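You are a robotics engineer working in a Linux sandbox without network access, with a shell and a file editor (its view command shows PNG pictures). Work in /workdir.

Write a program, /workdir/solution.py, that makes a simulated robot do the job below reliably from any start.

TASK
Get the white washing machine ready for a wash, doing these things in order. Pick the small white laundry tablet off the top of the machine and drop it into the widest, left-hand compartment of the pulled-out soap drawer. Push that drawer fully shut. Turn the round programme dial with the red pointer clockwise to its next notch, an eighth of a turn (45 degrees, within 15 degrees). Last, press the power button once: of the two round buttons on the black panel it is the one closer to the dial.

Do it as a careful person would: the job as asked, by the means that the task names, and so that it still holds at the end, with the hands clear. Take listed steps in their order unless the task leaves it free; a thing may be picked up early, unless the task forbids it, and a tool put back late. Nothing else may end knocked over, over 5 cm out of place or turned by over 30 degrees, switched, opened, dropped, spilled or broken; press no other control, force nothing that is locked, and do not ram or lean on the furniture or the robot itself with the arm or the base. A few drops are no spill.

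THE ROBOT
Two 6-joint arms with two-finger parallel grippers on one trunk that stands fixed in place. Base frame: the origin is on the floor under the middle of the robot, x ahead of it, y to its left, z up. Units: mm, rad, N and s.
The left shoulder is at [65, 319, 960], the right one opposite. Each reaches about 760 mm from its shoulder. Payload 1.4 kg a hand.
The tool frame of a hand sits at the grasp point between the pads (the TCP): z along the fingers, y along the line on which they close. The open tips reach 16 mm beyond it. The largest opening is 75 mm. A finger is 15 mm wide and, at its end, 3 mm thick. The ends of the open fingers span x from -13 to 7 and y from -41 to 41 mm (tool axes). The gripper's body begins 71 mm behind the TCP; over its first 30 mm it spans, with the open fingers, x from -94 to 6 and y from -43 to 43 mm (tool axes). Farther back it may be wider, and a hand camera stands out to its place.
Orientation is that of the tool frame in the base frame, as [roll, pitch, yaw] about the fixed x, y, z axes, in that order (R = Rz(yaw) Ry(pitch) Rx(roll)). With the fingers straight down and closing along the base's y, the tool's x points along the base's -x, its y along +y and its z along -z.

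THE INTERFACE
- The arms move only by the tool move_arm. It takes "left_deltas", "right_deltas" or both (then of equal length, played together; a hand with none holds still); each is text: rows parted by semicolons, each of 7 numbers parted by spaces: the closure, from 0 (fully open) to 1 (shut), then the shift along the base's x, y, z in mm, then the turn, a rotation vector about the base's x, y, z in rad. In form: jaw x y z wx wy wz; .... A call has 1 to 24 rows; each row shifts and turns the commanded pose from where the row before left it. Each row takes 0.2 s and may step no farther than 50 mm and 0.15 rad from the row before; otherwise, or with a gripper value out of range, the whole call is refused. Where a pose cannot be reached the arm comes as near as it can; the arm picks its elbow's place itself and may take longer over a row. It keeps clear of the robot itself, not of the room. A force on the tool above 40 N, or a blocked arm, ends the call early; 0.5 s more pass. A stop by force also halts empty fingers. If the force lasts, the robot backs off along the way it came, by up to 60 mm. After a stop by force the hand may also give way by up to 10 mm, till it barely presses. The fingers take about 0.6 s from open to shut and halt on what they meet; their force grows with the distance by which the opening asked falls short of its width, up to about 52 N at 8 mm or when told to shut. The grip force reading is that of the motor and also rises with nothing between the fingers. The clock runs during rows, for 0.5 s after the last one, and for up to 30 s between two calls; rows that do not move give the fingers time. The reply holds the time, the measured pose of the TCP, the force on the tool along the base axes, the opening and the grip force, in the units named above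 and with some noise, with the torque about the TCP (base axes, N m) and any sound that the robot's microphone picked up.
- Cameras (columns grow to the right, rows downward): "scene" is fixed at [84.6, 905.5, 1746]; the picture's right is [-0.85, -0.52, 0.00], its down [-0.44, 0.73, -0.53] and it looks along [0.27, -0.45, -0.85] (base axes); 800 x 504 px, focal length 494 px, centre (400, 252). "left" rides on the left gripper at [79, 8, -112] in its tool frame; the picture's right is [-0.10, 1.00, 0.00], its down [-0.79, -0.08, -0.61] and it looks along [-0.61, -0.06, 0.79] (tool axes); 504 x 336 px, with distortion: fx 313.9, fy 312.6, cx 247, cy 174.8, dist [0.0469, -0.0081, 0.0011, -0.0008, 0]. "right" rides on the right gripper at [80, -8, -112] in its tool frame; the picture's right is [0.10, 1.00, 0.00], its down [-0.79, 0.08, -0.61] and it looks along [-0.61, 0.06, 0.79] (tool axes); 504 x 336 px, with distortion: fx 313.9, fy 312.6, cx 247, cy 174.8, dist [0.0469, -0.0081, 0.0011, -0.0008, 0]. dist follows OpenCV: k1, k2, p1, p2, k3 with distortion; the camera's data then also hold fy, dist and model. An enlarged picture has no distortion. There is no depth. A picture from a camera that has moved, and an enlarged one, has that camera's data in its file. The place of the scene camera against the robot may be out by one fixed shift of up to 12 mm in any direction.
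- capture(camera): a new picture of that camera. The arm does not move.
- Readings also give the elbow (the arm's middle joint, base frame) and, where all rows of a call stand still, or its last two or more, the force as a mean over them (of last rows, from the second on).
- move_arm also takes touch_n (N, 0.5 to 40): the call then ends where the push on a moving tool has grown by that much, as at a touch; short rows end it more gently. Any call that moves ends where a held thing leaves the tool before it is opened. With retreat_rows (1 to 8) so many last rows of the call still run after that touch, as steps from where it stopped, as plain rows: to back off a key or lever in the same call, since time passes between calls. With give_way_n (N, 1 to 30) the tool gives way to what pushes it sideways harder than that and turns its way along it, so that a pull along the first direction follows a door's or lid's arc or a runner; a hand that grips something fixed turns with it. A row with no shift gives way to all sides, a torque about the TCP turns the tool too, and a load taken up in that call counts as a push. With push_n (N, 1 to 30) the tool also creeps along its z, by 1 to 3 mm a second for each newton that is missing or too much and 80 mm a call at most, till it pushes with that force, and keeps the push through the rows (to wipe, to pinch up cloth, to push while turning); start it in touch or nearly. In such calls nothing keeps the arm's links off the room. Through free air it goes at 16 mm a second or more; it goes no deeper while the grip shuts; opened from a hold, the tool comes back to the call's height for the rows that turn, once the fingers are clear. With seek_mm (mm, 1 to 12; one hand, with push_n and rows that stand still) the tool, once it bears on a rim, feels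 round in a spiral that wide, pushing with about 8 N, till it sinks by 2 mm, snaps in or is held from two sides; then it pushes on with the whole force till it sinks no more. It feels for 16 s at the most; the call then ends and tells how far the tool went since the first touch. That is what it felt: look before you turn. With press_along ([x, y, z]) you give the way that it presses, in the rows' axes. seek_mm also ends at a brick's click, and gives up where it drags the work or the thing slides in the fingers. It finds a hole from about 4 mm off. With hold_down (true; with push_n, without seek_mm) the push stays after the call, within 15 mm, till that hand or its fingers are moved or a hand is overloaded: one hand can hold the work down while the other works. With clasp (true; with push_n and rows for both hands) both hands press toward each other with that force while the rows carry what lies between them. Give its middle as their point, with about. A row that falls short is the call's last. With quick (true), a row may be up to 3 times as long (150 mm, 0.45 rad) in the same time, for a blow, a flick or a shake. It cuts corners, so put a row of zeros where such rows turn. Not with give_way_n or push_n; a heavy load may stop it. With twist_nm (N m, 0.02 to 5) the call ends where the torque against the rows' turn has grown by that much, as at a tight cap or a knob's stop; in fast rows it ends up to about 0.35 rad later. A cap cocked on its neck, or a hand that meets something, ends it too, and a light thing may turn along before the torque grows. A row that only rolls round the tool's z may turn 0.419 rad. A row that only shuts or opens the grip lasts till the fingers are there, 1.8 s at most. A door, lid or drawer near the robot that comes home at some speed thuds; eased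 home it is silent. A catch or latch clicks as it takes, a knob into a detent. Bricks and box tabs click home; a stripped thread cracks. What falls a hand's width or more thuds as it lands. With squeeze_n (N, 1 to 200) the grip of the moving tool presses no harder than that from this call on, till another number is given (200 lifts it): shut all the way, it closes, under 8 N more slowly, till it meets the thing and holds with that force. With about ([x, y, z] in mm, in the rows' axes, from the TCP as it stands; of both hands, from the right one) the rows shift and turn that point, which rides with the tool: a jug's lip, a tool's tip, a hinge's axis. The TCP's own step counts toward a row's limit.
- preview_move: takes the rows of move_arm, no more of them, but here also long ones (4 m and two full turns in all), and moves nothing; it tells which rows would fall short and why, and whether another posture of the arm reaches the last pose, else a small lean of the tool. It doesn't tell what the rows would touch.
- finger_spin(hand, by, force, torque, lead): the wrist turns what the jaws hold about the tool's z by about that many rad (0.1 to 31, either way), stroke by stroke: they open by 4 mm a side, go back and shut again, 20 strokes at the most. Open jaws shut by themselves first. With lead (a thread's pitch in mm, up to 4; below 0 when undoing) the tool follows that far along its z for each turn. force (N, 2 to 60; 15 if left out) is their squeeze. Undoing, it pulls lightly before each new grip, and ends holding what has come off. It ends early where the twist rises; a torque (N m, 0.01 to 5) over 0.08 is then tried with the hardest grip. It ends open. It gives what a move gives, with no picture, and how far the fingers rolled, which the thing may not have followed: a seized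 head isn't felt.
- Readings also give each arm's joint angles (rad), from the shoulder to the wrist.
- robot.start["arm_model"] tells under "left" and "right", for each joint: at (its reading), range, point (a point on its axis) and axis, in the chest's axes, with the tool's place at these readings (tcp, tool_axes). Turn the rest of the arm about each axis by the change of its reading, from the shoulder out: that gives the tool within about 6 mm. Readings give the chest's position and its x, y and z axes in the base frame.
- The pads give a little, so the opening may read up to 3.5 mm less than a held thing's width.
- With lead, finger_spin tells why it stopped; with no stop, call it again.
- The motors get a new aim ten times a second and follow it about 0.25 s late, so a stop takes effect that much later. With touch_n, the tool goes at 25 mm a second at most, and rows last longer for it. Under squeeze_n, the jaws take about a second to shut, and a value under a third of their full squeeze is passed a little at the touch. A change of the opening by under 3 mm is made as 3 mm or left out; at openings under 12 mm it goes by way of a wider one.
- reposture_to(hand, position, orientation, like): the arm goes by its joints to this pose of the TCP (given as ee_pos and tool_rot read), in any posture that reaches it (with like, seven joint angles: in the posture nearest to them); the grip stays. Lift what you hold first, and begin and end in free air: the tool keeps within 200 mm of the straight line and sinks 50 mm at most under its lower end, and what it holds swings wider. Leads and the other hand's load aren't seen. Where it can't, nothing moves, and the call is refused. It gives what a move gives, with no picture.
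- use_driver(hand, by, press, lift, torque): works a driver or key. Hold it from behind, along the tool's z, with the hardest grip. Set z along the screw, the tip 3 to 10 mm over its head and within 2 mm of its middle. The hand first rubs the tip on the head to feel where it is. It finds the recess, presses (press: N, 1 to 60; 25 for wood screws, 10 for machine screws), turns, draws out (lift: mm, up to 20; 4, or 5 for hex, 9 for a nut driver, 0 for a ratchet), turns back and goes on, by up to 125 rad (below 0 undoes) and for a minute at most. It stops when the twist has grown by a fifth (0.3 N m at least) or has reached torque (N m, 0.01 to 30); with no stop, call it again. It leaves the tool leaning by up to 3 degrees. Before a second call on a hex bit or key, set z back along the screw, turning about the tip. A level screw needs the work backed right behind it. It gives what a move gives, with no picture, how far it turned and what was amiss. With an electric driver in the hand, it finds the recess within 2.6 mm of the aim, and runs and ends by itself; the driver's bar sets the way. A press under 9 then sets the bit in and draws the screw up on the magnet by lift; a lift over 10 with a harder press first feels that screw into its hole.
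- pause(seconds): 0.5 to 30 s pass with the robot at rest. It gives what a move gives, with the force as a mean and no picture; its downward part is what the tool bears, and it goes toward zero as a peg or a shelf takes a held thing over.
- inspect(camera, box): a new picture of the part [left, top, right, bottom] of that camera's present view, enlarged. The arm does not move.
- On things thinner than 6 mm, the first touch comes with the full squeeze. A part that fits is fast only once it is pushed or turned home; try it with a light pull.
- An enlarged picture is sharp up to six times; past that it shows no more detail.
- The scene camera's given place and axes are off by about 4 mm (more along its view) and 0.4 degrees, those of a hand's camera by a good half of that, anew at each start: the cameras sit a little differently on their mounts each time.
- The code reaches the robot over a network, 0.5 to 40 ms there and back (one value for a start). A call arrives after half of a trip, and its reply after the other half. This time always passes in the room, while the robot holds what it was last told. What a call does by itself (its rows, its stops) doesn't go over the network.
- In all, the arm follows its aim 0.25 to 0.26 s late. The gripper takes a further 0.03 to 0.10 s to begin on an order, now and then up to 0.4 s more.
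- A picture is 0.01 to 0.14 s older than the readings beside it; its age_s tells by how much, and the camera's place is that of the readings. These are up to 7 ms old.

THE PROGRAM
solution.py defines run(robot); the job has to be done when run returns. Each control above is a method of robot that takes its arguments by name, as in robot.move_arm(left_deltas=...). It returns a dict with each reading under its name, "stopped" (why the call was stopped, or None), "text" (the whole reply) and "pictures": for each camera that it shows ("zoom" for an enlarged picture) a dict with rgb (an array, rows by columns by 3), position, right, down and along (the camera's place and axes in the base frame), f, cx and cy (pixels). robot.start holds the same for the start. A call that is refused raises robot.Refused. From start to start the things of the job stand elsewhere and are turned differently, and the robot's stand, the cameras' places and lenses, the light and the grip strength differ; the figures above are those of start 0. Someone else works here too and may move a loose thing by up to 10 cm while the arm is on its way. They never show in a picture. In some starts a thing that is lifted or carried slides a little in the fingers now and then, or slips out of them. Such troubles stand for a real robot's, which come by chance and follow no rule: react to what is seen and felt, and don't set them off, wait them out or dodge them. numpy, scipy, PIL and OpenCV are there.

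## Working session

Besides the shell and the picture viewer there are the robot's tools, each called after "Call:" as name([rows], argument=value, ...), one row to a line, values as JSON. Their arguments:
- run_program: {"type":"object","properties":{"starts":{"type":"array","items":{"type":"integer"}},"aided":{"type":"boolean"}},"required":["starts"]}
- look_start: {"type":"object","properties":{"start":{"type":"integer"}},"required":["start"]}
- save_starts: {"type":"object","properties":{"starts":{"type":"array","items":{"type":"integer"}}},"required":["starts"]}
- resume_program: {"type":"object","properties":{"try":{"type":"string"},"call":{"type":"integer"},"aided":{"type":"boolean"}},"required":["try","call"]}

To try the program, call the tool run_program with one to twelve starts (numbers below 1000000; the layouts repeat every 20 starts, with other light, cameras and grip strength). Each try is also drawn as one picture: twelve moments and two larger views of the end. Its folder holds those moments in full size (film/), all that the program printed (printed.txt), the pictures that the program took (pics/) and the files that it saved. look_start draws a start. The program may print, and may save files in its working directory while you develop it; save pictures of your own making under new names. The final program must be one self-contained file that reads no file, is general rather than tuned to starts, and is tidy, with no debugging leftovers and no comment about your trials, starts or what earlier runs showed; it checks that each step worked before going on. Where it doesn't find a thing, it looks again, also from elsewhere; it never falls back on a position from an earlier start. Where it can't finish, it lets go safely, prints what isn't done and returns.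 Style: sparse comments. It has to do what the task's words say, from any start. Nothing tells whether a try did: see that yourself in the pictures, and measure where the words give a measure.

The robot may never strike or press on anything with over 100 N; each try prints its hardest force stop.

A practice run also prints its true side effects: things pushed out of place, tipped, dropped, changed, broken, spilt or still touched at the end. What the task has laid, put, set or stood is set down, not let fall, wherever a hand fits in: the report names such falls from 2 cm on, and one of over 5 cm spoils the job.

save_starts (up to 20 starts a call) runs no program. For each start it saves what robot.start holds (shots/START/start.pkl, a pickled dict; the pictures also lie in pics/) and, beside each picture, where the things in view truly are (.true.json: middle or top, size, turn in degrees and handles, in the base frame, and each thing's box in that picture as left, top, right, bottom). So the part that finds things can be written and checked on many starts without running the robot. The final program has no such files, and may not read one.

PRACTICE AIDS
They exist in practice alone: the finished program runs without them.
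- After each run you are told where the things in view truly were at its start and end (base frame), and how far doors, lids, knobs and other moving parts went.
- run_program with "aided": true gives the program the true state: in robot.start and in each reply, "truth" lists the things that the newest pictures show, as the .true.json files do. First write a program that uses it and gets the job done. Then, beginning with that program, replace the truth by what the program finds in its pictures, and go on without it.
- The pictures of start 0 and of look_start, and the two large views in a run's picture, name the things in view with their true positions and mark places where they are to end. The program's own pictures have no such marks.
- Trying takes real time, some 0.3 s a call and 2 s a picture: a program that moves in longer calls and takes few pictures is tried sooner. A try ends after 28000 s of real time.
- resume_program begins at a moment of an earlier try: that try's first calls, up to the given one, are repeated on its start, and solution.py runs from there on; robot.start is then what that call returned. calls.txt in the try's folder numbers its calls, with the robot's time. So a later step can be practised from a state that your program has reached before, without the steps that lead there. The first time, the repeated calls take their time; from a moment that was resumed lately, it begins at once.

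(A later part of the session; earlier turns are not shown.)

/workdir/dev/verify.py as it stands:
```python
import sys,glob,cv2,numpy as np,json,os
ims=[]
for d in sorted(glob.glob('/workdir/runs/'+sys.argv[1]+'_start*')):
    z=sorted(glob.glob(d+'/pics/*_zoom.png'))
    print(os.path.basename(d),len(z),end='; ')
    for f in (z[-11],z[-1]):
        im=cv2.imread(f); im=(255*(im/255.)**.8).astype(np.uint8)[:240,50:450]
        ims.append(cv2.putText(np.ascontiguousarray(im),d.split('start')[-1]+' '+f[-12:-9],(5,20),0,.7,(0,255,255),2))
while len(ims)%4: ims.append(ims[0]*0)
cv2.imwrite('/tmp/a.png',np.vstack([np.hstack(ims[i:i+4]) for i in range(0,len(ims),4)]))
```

Call:
run_program(starts=[20014,31014,42011,53004,64004,75002,86003,97016,108000,119019])

```text
start 20014: the program ran to its end; ended at 176 s after 130 calls; force stops 1, the hardest at 40 N; side effects: none; picture: runs/027_start20014/film.png
truly, at the start (base frame, mm): laundry tablet middle [354.0, 783.0, 858.0], turned 92.0 degrees; washing machine soap drawer inside top [179.0, 652.0, 741.0], turned -45.0 degrees; washing machine soap drawer middle [193.0, 604.0, 770.0], slid to 190.0 (shut 0.0, open 200.0); washing machine program dial middle [391.0, 546.0, 776.0], turned to 0.0 degrees (shut 0.0, open 315.0); washing machine power button middle [506.0, 442.0, 760.0], slid to -0.0 (shut 0.0, open 2.0)
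truly, at the end (base frame, mm): laundry tablet middle [341.0, 816.0, 749.0], turned 46.0 degrees; washing machine soap drawer middle [328.0, 739.0, 770.0], slid to 0.0 (shut 0.0, open 200.0); washing machine program dial middle [391.0, 546.0, 776.0], turned to 45.1 degrees (shut 0.0, open 315.0); washing machine power button middle [506.0, 442.0, 760.0], slid to -0.0 (shut 0.0, open 2.0)
truly, parts that move: washing machine soap drawer slides from 0 (shut) to 200 (open) mm: 190 at the start, 0 to 190 on the way, 0 at the end; washing machine program dial turns from 0 (shut) to 315 (open) degrees: 0 at the start, 0 to 45.1 on the way, 45.1 at the end; washing machine power button slides from 0 (shut) to 2 (open) mm: -0 at the start, -0 to 1.2 on the way, -0 at the end; washer water lever turns from 0 (shut) to 90 (open) degrees: 0 at the start, 0 to 0 on the way, 0 at the end; washing machine door turns from 0 (shut) to 130 (open) degrees: 0 at the start, 0 to 0 on the way, 0 at the end; washing machine start button slides from 0 (shut) to 2 (open) mm: -0 at the start, -0 to -0 on the way, -0 at the end
Done: tablet in the drawer, drawer shut, dial turned one notch, power button pressed.

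start 31014: the program ran to its end; ended at 171 s after 131 calls; force stops 1, the hardest at 40 N; side effects: none; picture: runs/027_start31014/film.png
truly, at the start (base frame, mm): laundry tablet middle [354.0, 783.0, 858.0], turned 92.0 degrees; washing machine soap drawer inside top [179.0, 652.0, 741.0], turned -45.0 degrees; washing machine soap drawer middle [193.0, 604.0, 770.0], slid to 190.0 (shut 0.0, open 200.0); washing machine program dial middle [391.0, 546.0, 776.0], turned to 0.0 degrees (shut 0.0, open 315.0); washing machine power button middle [506.0, 442.0, 760.0], slid to -0.0 (shut 0.0, open 2.0)
truly, at the end (base frame, mm): laundry tablet middle [341.0, 813.0, 749.0], turned 45.0 degrees; washing machine soap drawer middle [328.0, 739.0, 770.0], slid to 0.0 (shut 0.0, open 200.0); washing machine program dial middle [391.0, 546.0, 776.0], turned to 45.1 degrees (shut 0.0, open 315.0); washing machine power button middle [506.0, 442.0, 760.0], slid to -0.0 (shut 0.0, open 2.0)
truly, parts that move: washing machine soap drawer slides from 0 (shut) to 200 (open) mm: 190 at the start, 0 to 190 on the way, 0 at the end; washing machine program dial turns from 0 (shut) to 315 (open) degrees: 0 at the start, 0 to 45.1 on the way, 45.1 at the end; washing machine power button slides from 0 (shut) to 2 (open) mm: -0 at the start, -0 to 1.4 on the way, -0 at the end; washer water lever turns from 0 (shut) to 90 (open) degrees: 0 at the start, 0 to 0 on the way, 0 at the end; washing machine door turns from 0 (shut) to 130 (open) degrees: 0 at the start, 0 to 0 on the way, 0 at the end; washing machine start button slides from 0 (shut) to 2 (open) mm: -0 at the start, -0 to -0 on the way, -0 at the end
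Done: tablet in the drawer, drawer shut, dial turned one notch, power button pressed.

start 42011: the program ran to its end; ended at 159 s after 119 calls; force stops 0; side effects: none; picture: runs/027_start42011/film.png
truly, at the start (base frame, mm): laundry tablet middle [390.0, 734.0, 858.0], turned 108.0 degrees; washing machine soap drawer inside top [214.0, 616.0, 741.0], turned -45.0 degrees; washing machine soap drawer middle [229.0, 569.0, 770.0], slid to 190.0 (shut 0.0, open 200.0); washing machine program dial middle [426.0, 511.0, 776.0], turned to 0.0 degrees (shut 0.0, open 315.0); washing machine power button middle [541.0, 407.0, 760.0], slid to -0.0 (shut 0.0, open 2.0)
truly, at the end (base frame, mm): laundry tablet middle [374.0, 771.0, 749.0], turned 131.0 degrees; washing machine soap drawer middle [363.0, 703.0, 770.0], slid to 0.0 (shut 0.0, open 200.0); washing machine program dial middle [426.0, 511.0, 776.0], turned to 45.6 degrees (shut 0.0, open 315.0); washing machine power button middle [541.0, 407.0, 760.0], slid to -0.0 (shut 0.0, open 2.0)
truly, parts that move: washing machine soap drawer slides from 0 (shut) to 200 (open) mm: 190 at the start, -0 to 190 on the way, 0 at the end; washing machine program dial turns from 0 (shut) to 315 (open) degrees: 0 at the start, 0 to 45.6 on the way, 45.6 at the end; washing machine power button slides from 0 (shut) to 2 (open) mm: -0 at the start, -0 to 1.5 on the way, -0 at the end; washing machine door turns from 0 (shut) to 130 (open) degrees: 0 at the start, 0 to 0 on the way, 0 at the end; washing machine start button slides from 0 (shut) to 2 (open) mm: -0 at the start, -0 to -0 on the way, -0 at the end
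Done: tablet in the drawer, drawer shut, dial turned one notch, power button pressed.

start 53004: the program ran to its end; ended at 183 s after 146 calls; force stops 0; side effects: none; picture: runs/027_start53004/film.png
truly, at the start (base frame, mm): laundry tablet middle [748.0, -355.0, 858.0], turned 136.0 degrees; washing machine soap drawer inside top [616.0, -143.0, 741.0], turned -135.0 degrees; washing machine soap drawer middle [569.0, -158.0, 770.0], slid to 190.0 (shut 0.0, open 200.0); washing machine program dial middle [511.0, -355.0, 776.0], turned to 0.0 degrees (shut 0.0, open 315.0); washing machine power button middle [407.0, -471.0, 760.0], slid to -0.0 (shut 0.0, open 2.0); fridge freezer door middle [286.0, 454.0, 1238.0], turned to 0.0 degrees (shut 0.0, open 112.0); washing machine start button middle [333.0, -545.0, 760.0], slid to -0.0 (shut 0.0, open 2.0); round wooden board middle [569.0, -554.0, 858.0], turned -105.0 degrees
truly, at the end (base frame, mm): laundry tablet middle [757.0, -280.0, 749.0], turned 134.0 degrees; washing machine soap drawer inside top [751.0, -277.0, 741.0], turned -135.0 degrees; washing machine soap drawer middle [703.0, -292.0, 770.0], slid to 0.0 (shut 0.0, open 200.0); washing machine program dial middle [511.0, -355.0, 776.0], turned to 45.3 degrees (shut 0.0, open 315.0); washing machine power button middle [407.0, -471.0, 760.0], slid to -0.0 (shut 0.0, open 2.0); washing machine start button middle [333.0, -545.0, 760.0], slid to -0.0 (shut 0.0, open 2.0); fridge freezer door middle [286.0, 454.0, 1238.0], turned to 0.0 degrees (shut 0.0, open 112.0); kettle lid middle [160.0, -847.0, 1046.0], turned to -0.0 degrees (shut 0.0, open 82.0); kettle switch middle [85.0, -794.0, 837.0], turned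 to -0.0 degrees (shut 0.0, open 14.0); electric kettle middle [139.0, -832.0, 931.0], turned 145.0 degrees; round wooden board middle [569.0, -554.0, 858.0], turned -105.0 degrees
truly, parts that move: washing machine soap drawer slides from 0 (shut) to 200 (open) mm: 190 at the start, -0 to 190 on the way, 0 at the end; washing machine program dial turns from 0 (shut) to 315 (open) degrees: 0 at the start, 0 to 45.3 on the way, 45.3 at the end; washing machine power button slides from 0 (shut) to 2 (open) mm: -0 at the start, -0 to 1.7 on the way, -0 at the end; fridge freezer door turns from 0 (shut) to 112 (open) degrees: 0 at the start, 0 to 0 on the way, 0 at the end; washing machine start button slides from 0 (shut) to 2 (open) mm: -0 at the start, -0 to -0 on the way, -0 at the end; washer water lever turns from 0 (shut) to 90 (open) degrees: 0 at the start, 0 to 0 on the way, 0 at the end; washing machine door turns from 0 (shut) to 130 (open) degrees: 0 at the start, 0 to 0 on the way, 0 at the end; kettle lid turns from 0 (shut) to 82 (open) degrees: -0 at the start, -0 to -0 on the way, -0 at the end
Done: tablet in the drawer, drawer shut, dial turned one notch, power button pressed.

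start 64004: the program ran to its end; ended at 189 s after 146 calls; force stops 0; side effects: none; picture: runs/027_start64004/film.png
truly, at the start (base frame, mm): laundry tablet middle [748.0, -355.0, 858.0], turned 136.0 degrees; washing machine soap drawer inside top [616.0, -143.0, 741.0], turned -135.0 degrees; washing machine soap drawer middle [569.0, -158.0, 770.0], slid to 190.0 (shut 0.0, open 200.0); washing machine program dial middle [511.0, -355.0, 776.0], turned to 0.0 degrees (shut 0.0, open 315.0); fridge freezer door middle [286.0, 454.0, 1238.0], turned to 0.0 degrees (shut 0.0, open 112.0); washing machine start button middle [333.0, -545.0, 760.0], slid to -0.0 (shut 0.0, open 2.0); round wooden board middle [569.0, -554.0, 858.0], turned -105.0 degrees
truly, at the end (base frame, mm): laundry tablet middle [747.0, -282.0, 749.0], turned 135.0 degrees; washing machine soap drawer inside top [751.0, -277.0, 741.0], turned -135.0 degrees; washing machine soap drawer middle [703.0, -292.0, 770.0], slid to 0.0 (shut 0.0, open 200.0); washing machine program dial middle [511.0, -355.0, 776.0], turned to 45.0 degrees (shut 0.0, open 315.0); washing machine power button middle [407.0, -471.0, 760.0], slid to -0.0 (shut 0.0, open 2.0); washing machine start button middle [333.0, -545.0, 760.0], slid to -0.0 (shut 0.0, open 2.0); fridge freezer door middle [286.0, 454.0, 1238.0], turned to 0.0 degrees (shut 0.0, open 112.0); kettle switch middle [85.0, -794.0, 837.0], turned to -0.0 degrees (shut 0.0, open 14.0); kettle lid middle [160.0, -847.0, 1046.0], turned to -0.0 degrees (shut 0.0, open 82.0); electric kettle middle [139.0, -832.0, 931.0], turned 145.0 degrees; round wooden board middle [569.0, -554.0, 858.0], turned -105.0 degrees
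truly, parts that move: washing machine soap drawer slides from 0 (shut) to 200 (open) mm: 190 at the start, -0 to 190 on the way, 0 at the end; washing machine program dial turns from 0 (shut) to 315 (open) degrees: 0 at the start, 0 to 45 on the way, 45 at the end; fridge freezer door turns from 0 (shut) to 112 (open) degrees: 0 at the start, 0 to 0 on the way, 0 at the end; washing machine start button slides from 0 (shut) to 2 (open) mm: -0 at the start, -0 to -0 on the way, -0 at the end; washer water lever turns from 0 (shut) to 90 (open) degrees: 0 at the start, 0 to 0 on the way, 0 at the end; washing machine door turns from 0 (shut) to 130 (open) degrees: 0 at the start, 0 to 0 on the way, 0 at the end; washing machine power button slides from 0 (shut) to 2 (open) mm: -0 at the start, -0 to 0.8 on the way, -0 at the end; kettle switch turns from 0 (shut) to 14 (open) degrees: -0 at the start, -0 to -0 on the way, -0 at the end
Done: tablet in the drawer, drawer shut, dial turned one notch, power button pressed.

start 75002: the program ran to its end; ended at 189 s after 140 calls; force stops 0; side effects: none; picture: runs/027_start75002/film.png
truly, at the start (base frame, mm): laundry tablet middle [683.0, -308.0, 858.0], turned -42.0 degrees; washing machine soap drawer inside top [652.0, -178.0, 741.0], turned -135.0 degrees; washing machine soap drawer middle [604.0, -193.0, 770.0], slid to 190.0 (shut 0.0, open 200.0); washing machine program dial middle [546.0, -391.0, 776.0], turned to 0.0 degrees (shut 0.0, open 315.0); washing machine power button middle [443.0, -506.0, 760.0], slid to -0.0 (shut 0.0, open 2.0); fridge freezer door middle [322.0, 418.0, 1238.0], turned to 0.0 degrees (shut 0.0, open 112.0); washing machine start button middle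 [368.0, -580.0, 760.0], slid to -0.0 (shut 0.0, open 2.0); round wooden board middle [605.0, -589.0, 858.0], turned -105.0 degrees
truly, at the end (base frame, mm): laundry tablet middle [787.0, -309.0, 749.0], turned -40.0 degrees; washing machine soap drawer inside top [786.0, -313.0, 741.0], turned -135.0 degrees; washing machine soap drawer middle [739.0, -328.0, 770.0], slid to 0.0 (shut 0.0, open 200.0); washing machine program dial middle [546.0, -391.0, 776.0], turned to 44.8 degrees (shut 0.0, open 315.0); washing machine power button middle [443.0, -506.0, 760.0], slid to -0.0 (shut 0.0, open 2.0); fridge freezer door middle [322.0, 418.0, 1238.0], turned to 0.0 degrees (shut 0.0, open 112.0); kettle switch middle [121.0, -830.0, 837.0], turned to -0.0 degrees (shut 0.0, open 14.0); washing machine start button middle [368.0, -580.0, 760.0], slid to -0.0 (shut 0.0, open 2.0); electric kettle middle [175.0, -868.0, 931.0], turned 145.0 degrees
truly, parts that move: washing machine soap drawer slides from 0 (shut) to 200 (open) mm: 190 at the start, -0 to 190 on the way, 0 at the end; washing machine program dial turns from 0 (shut) to 315 (open) degrees: 0 at the start, 0 to 44.8 on the way, 44.8 at the end; washing machine power button slides from 0 (shut) to 2 (open) mm: -0 at the start, -0 to 1.1 on the way, -0 at the end; fridge freezer door turns from 0 (shut) to 112 (open) degrees: 0 at the start, 0 to 0 on the way, 0 at the end; washing machine start button slides from 0 (shut) to 2 (open) mm: -0 at the start, -0 to -0 on the way, -0 at the end; washing machine door turns from 0 (shut) to 130 (open) degrees: 0 at the start, 0 to 0 on the way, 0 at the end; kettle switch turns from 0 (shut) to 14 (open) degrees: -0 at the start, -0 to -0 on the way, -0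 at the end
Done: tablet in the drawer, drawer shut, dial turned one notch, power button pressed.

start 86003: the program ran to its end; ended at 165 s after 120 calls; force stops 0; side effects: none; picture: runs/027_start86003/film.png
truly, at the start (base frame, mm): laundry tablet middle [337.0, 770.0, 858.0], turned -54.0 degrees; washing machine soap drawer inside top [214.0, 616.0, 741.0], turned -45.0 degrees; washing machine soap drawer middle [229.0, 569.0, 770.0], slid to 190.0 (shut 0.0, open 200.0); washing machine program dial middle [426.0, 511.0, 776.0], turned to 0.0 degrees (shut 0.0, open 315.0); washing machine power button middle [541.0, 407.0, 760.0], slid to -0.0 (shut 0.0, open 2.0)
truly, at the end (base frame, mm): washing machine soap drawer middle [363.0, 703.0, 770.0], slid to 0.0 (shut 0.0, open 200.0); washing machine program dial middle [426.0, 511.0, 776.0], turned to 45.2 degrees (shut 0.0, open 315.0); washing machine power button middle [541.0, 407.0, 760.0], slid to -0.0 (shut 0.0, open 2.0)
truly, parts that move: washing machine soap drawer slides from 0 (shut) to 200 (open) mm: 190 at the start, -0 to 190 on the way, 0 at the end; washing machine program dial turns from 0 (shut) to 315 (open) degrees: 0 at the start, 0 to 45.2 on the way, 45.2 at the end; washing machine power button slides from 0 (shut) to 2 (open) mm: -0 at the start, -0 to 1.9 on the way, -0 at the end; washer water lever turns from 0 (shut) to 90 (open) degrees: 0 at the start, 0 to 0 on the way, 0 at the end; washing machine door turns from 0 (shut) to 130 (open) degrees: 0 at the start, 0 to 0 on the way, 0 at the end; washing machine start button slides from 0 (shut) to 2 (open) mm: -0 at the start, -0 to -0 on the way, -0 at the end
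Done: tablet in the drawer, drawer shut, dial turned one notch, power button pressed.

start 97016: the program ran to its end; ended at 172 s after 137 calls; force stops 0; side effects: none; picture: runs/027_start97016/film.png
truly, at the start (base frame, mm): laundry tablet middle [775.0, -252.0, 858.0], turned -122.0 degrees; washing machine soap drawer inside top [687.0, -72.0, 741.0], turned -135.0 degrees; washing machine soap drawer middle [640.0, -87.0, 770.0], slid to 190.0 (shut 0.0, open 200.0); washing machine program dial middle [582.0, -285.0, 776.0], turned to 0.0 degrees (shut 0.0, open 315.0); washing machine power button middle [478.0, -400.0, 760.0], slid to -0.0 (shut 0.0, open 2.0); washing machine start button middle [404.0, -474.0, 760.0], slid to -0.0 (shut 0.0, open 2.0); fridge freezer door middle [357.0, 524.0, 1238.0], turned to 0.0 degrees (shut 0.0, open 112.0); round wooden board middle [640.0, -483.0, 858.0], turned -105.0 degrees; electric kettle middle [210.0, -761.0, 931.0], turned 145.0 degrees
truly, at the end (base frame, mm): laundry tablet middle [826.0, -210.0, 749.0], turned -108.0 degrees; washing machine soap drawer middle [774.0, -222.0, 770.0], slid to 0.0 (shut 0.0, open 200.0); washing machine program dial middle [582.0, -285.0, 776.0], turned to 44.7 degrees (shut 0.0, open 315.0); washing machine power button middle [478.0, -400.0, 760.0], slid to -0.0 (shut 0.0, open 2.0); washing machine start button middle [404.0, -474.0, 760.0], slid to -0.0 (shut 0.0, open 2.0); fridge freezer door middle [357.0, 524.0, 1238.0], turned to 0.0 degrees (shut 0.0, open 112.0); electric kettle middle [210.0, -761.0, 931.0], turned 145.0 degrees; round wooden board middle [640.0, -483.0, 858.0], turned -105.0 degrees
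truly, parts that move: washing machine soap drawer slides from 0 (shut) to 200 (open) mm: 190 at the start, -0 to 190 on the way, 0 at the end; washing machine program dial turns from 0 (shut) to 315 (open) degrees: 0 at the start, 0 to 44.7 on the way, 44.7 at the end; washing machine power button slides from 0 (shut) to 2 (open) mm: -0 at the start, -0 to 0.9 on the way, -0 at the end; washing machine start button slides from 0 (shut) to 2 (open) mm: -0 at the start, -0 to -0 on the way, -0 at the end; fridge freezer door turns from 0 (shut) to 112 (open) degrees: 0 at the start, 0 to 0 on the way, 0 at the end; washing machine door turns from 0 (shut) to 130 (open) degrees: 0 at the start, 0 to 0 on the way, 0 at the end
Done: tablet in the drawer, drawer shut, dial turned one notch, power button pressed.

start 108000: the program ran to its end; ended at 173 s after 133 calls; force stops 0; side effects: none; picture: runs/027_start108000/film.png
truly, at the start (base frame, mm): laundry tablet middle [296.0, 851.0, 858.0], turned 60.0 degrees; washing machine soap drawer inside top [214.0, 687.0, 741.0], turned -45.0 degrees; washing machine soap drawer middle [229.0, 640.0, 770.0], slid to 190.0 (shut 0.0, open 200.0); washing machine program dial middle [426.0, 582.0, 776.0], turned to 0.0 degrees (shut 0.0, open 315.0); washing machine power button middle [541.0, 478.0, 760.0], slid to -0.0 (shut 0.0, open 2.0)
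truly, at the end (base frame, mm): laundry tablet middle [373.0, 847.0, 749.0], turned 45.0 degrees; washing machine soap drawer middle [363.0, 774.0, 770.0], slid to 0.0 (shut 0.0, open 200.0); washing machine program dial middle [426.0, 582.0, 776.0], turned to 45.7 degrees (shut 0.0, open 315.0); washing machine power button middle [541.0, 478.0, 760.0], slid to -0.0 (shut 0.0, open 2.0)
truly, parts that move: washing machine soap drawer slides from 0 (shut) to 200 (open) mm: 190 at the start, -0 to 190 on the way, 0 at the end; washing machine program dial turns from 0 (shut) to 315 (open) degrees: 0 at the start, 0 to 45.7 on the way, 45.7 at the end; washing machine power button slides from 0 (shut) to 2 (open) mm: -0 at the start, -0 to 1.3 on the way, -0 at the end; washer water lever turns from 0 (shut) to 90 (open) degrees: 0 at the start, 0 to 0 on the way, 0 at the end; washing machine door turns from 0 (shut) to 130 (open) degrees: 0 at the start, 0 to 0 on the way, 0 at the end; washing machine start button slides from 0 (shut) to 2 (open) mm: -0 at the start, -0 to -0 on the way, -0 at the end
Done: tablet in the drawer, drawer shut, dial turned one notch, power button pressed.

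start 119019: the program ran to its end; ended at 164 s after 115 calls; force stops 1, the hardest at 40 N; side effects: none; picture: runs/027_start119019/film.png
truly, at the start (base frame, mm): laundry tablet middle [788.0, 304.0, 858.0], turned 118.0 degrees; washing machine soap drawer inside top [637.0, 334.0, 741.0], turned -90.0 degrees; washing machine soap drawer middle [614.0, 291.0, 770.0], slid to 190.0 (shut 0.0, open 200.0); washing machine program dial middle [713.0, 110.0, 776.0], turned to 0.0 degrees (shut 0.0, open 315.0); washing machine start button middle [721.0, -150.0, 760.0], slid to -0.0 (shut 0.0, open 2.0); electric kettle middle [787.0, -490.0, 931.0], turned -170.0 degrees
truly, at the end (base frame, mm): washing machine soap drawer inside top [827.0, 335.0, 741.0], turned -90.0 degrees; washing machine soap drawer middle [804.0, 291.0, 770.0], slid to 0.0 (shut 0.0, open 200.0); washing machine program dial middle [713.0, 110.0, 776.0], turned to 45.6 degrees (shut 0.0, open 315.0); washing machine power button middle [721.0, -45.0, 760.0], slid to -0.0 (shut 0.0, open 2.0)
truly, parts that move: washing machine soap drawer slides from 0 (shut) to 200 (open) mm: 190 at the start, -0 to 190 on the way, 0 at the end; washing machine program dial turns from 0 (shut) to 315 (open) degrees: 0 at the start, 0 to 45.6 on the way, 45.6 at the end; washing machine start button slides from 0 (shut) to 2 (open) mm: -0 at the start, -0 to -0 on the way, -0 at the end; washing machine door turns from 0 (shut) to 130 (open) degrees: 0 at the start, 0 to 0 on the way, 0 at the end; washing machine power button slides from 0 (shut) to 2 (open) mm: -0 at the start, -0 to 1.4 on the way, -0 at the end
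Done: tablet in the drawer, drawer shut, dial turned one notch, power button pressed.
```

```bash
cd /workdir/dev; python verify.py 027; echo; cd ../runs; for d in 027_start20014 027_start31014 027_start119019; do echo $d; awk '{printf "%s%s:%.1f ", ($4=="inspect"?"\n I":""), $1, $2-p; p=$2}' $d/calls.txt | awk 'NF>22' | awk '{print $1, "...", $(NF-5),$(NF-4),$(NF-3),$(NF-2),$(NF-1),$NF}'; done
```

```text
027_start108000 16; 027_start119019 15; 027_start20014 16; 027_start31014 16; 027_start42011 16; 027_start53004 16; 027_start64004 16; 027_start75002 15; 027_start86003 16; 027_start97016 15; 
027_start20014
I51:0.0 ... 79:0.7 80:0.8 81:0.7 82:1.0 83:1.1 84:3.5
027_start31014
I49:0.0 ... 77:0.7 78:0.7 79:0.8 80:0.9 81:1.1 82:3.5
027_start119019
I42:0.0 ... 65:0.7 66:0.7 67:0.7 68:1.1 69:1.1 70:2.8
```

View /tmp/a.png

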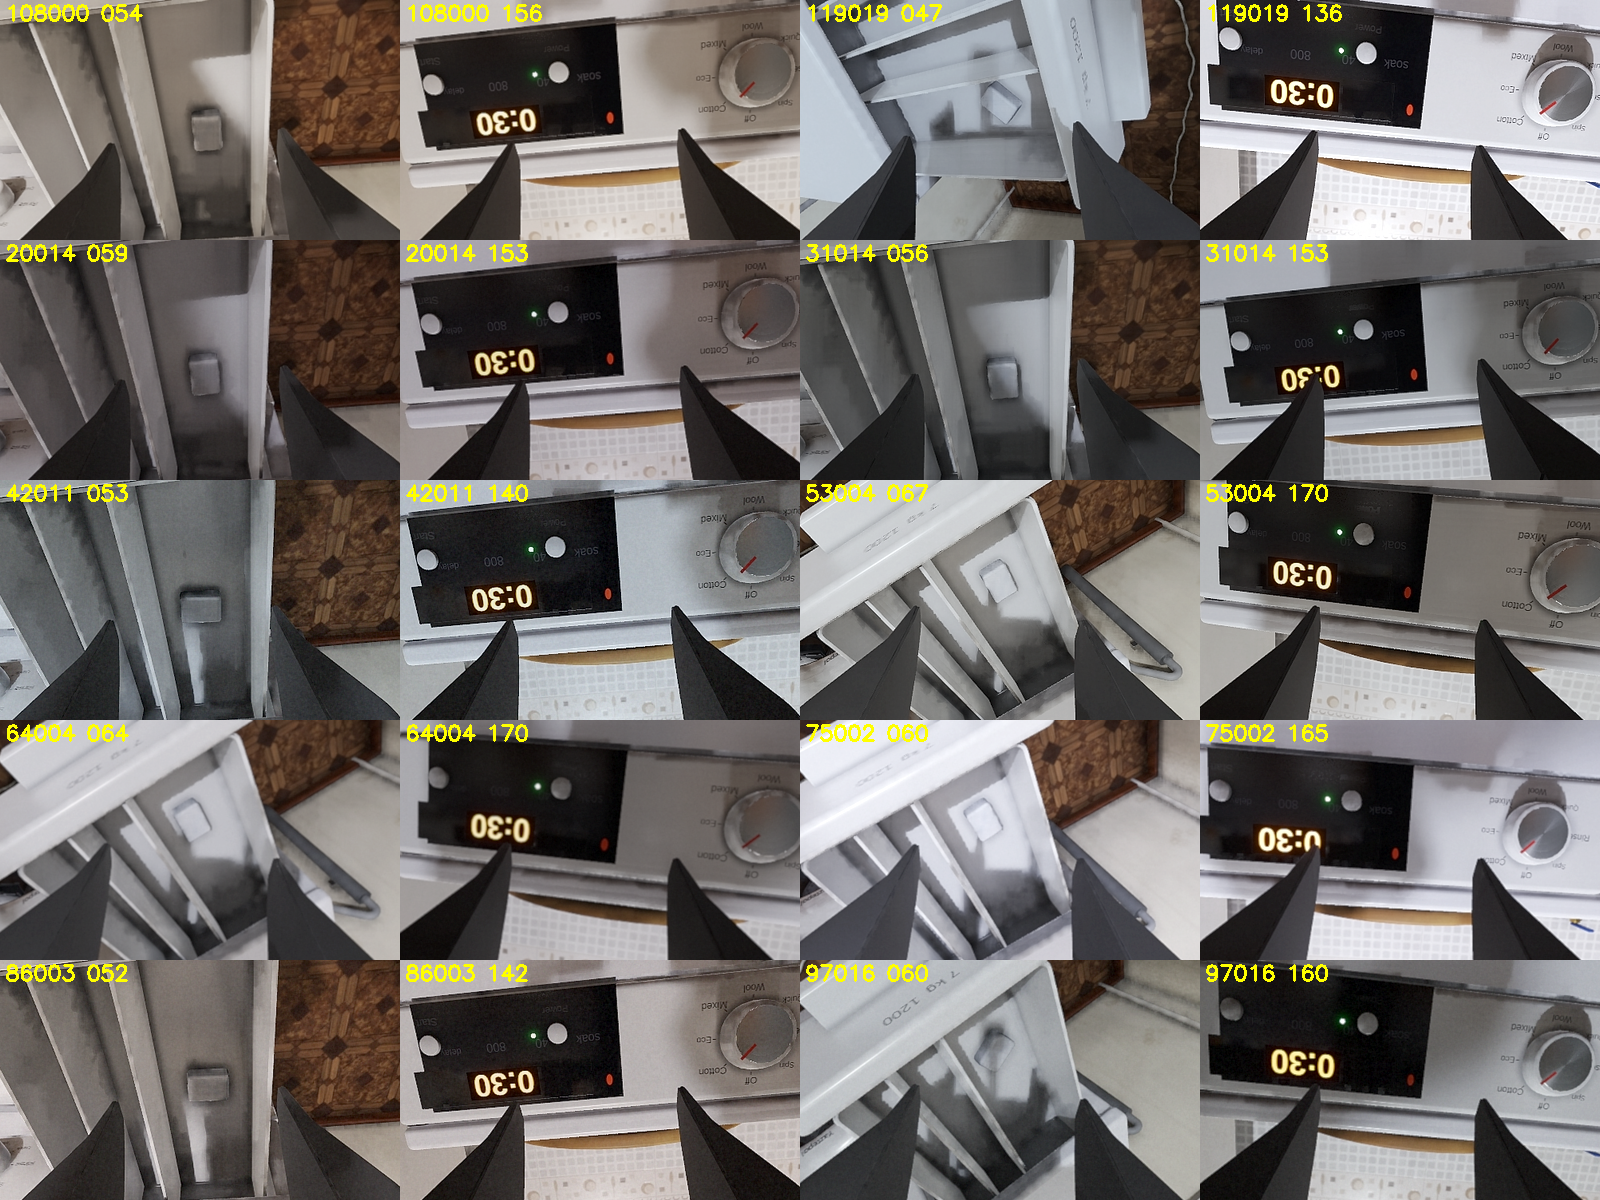

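```bash
cd /workdir; md5sum solution.py runs/027_start119019/solution.py; grep -n '^import\|^from' solution.py; grep -nc 'dbg\|truth\|pickle\|imwrite\|[^_a-z]open(' solution.py; grep -n '#' solution.py | cut -c1-150; tail -20 solution.py
```

```text
2233aa12cf6456355aca140933e9797b  solution.py
2233aa12cf6456355aca140933e9797b  runs/027_start119019/solution.py
1:import contextlib
2:import copy
3:from itertools import product
5:import cv2
6:import numpy as np
7:from scipy import ndimage
8:from scipy.spatial.transform import Rotation
0
102:# Machine frame: origin on the floor under the dial's foot, x into the machine, y to the left, z up.
111:         ((5, -270, TOP), (345, -10, 868)), ((50, -10, TOP), (290, 35, 868)), ((95, 35, TOP), (250, 68, 868)),  # board
113:         ((-24, -28, 748), (0, 28, 804)),  # dial
114:         ((-105, -280, 150), (0, 250, 680)),  # door
115:         ((-190, -1500, 0), (600, -435, 830)),  # furniture to the right and left
745:LANE = 224.0  # y of the wide compartment's middle
746:TIP, EYE = (-4, 0, 16), (79, 0, -112)  # fingertips and hand camera in the tool frame
774:# Each of these yields choices: a cost and the poses that the hand would go through.
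1102:                self.arm.grip(0)  # it may lie hidden in the drawer, if it is neither in the hand nor on the top
            need(attempt < 4, "the button does not go in")
            clicked = self.poke_button(30 + 10 * attempt)


def run(robot):
    job = Job(robot)
    steps = [("find the machine", job.find_machine), ("put the tablet into the drawer", job.load_tablet),
             ("shut the drawer", job.shut_drawer), ("turn the dial", job.turn_dial),
             ("press the power button", job.press_power), ("draw the hand back", job.park)]
    for i, (_, step) in enumerate(steps):
        try:
            step()
        except Exception as trouble:
            print(f"Not done ({trouble}):", ", ".join(name for name, _ in steps[i:]))
            if job.arm is not None:
                    job.let_go()
                    job.park()
            return
    print("Done: tablet in the drawer, drawer shut, dial turned one notch, power button pressed.")
```

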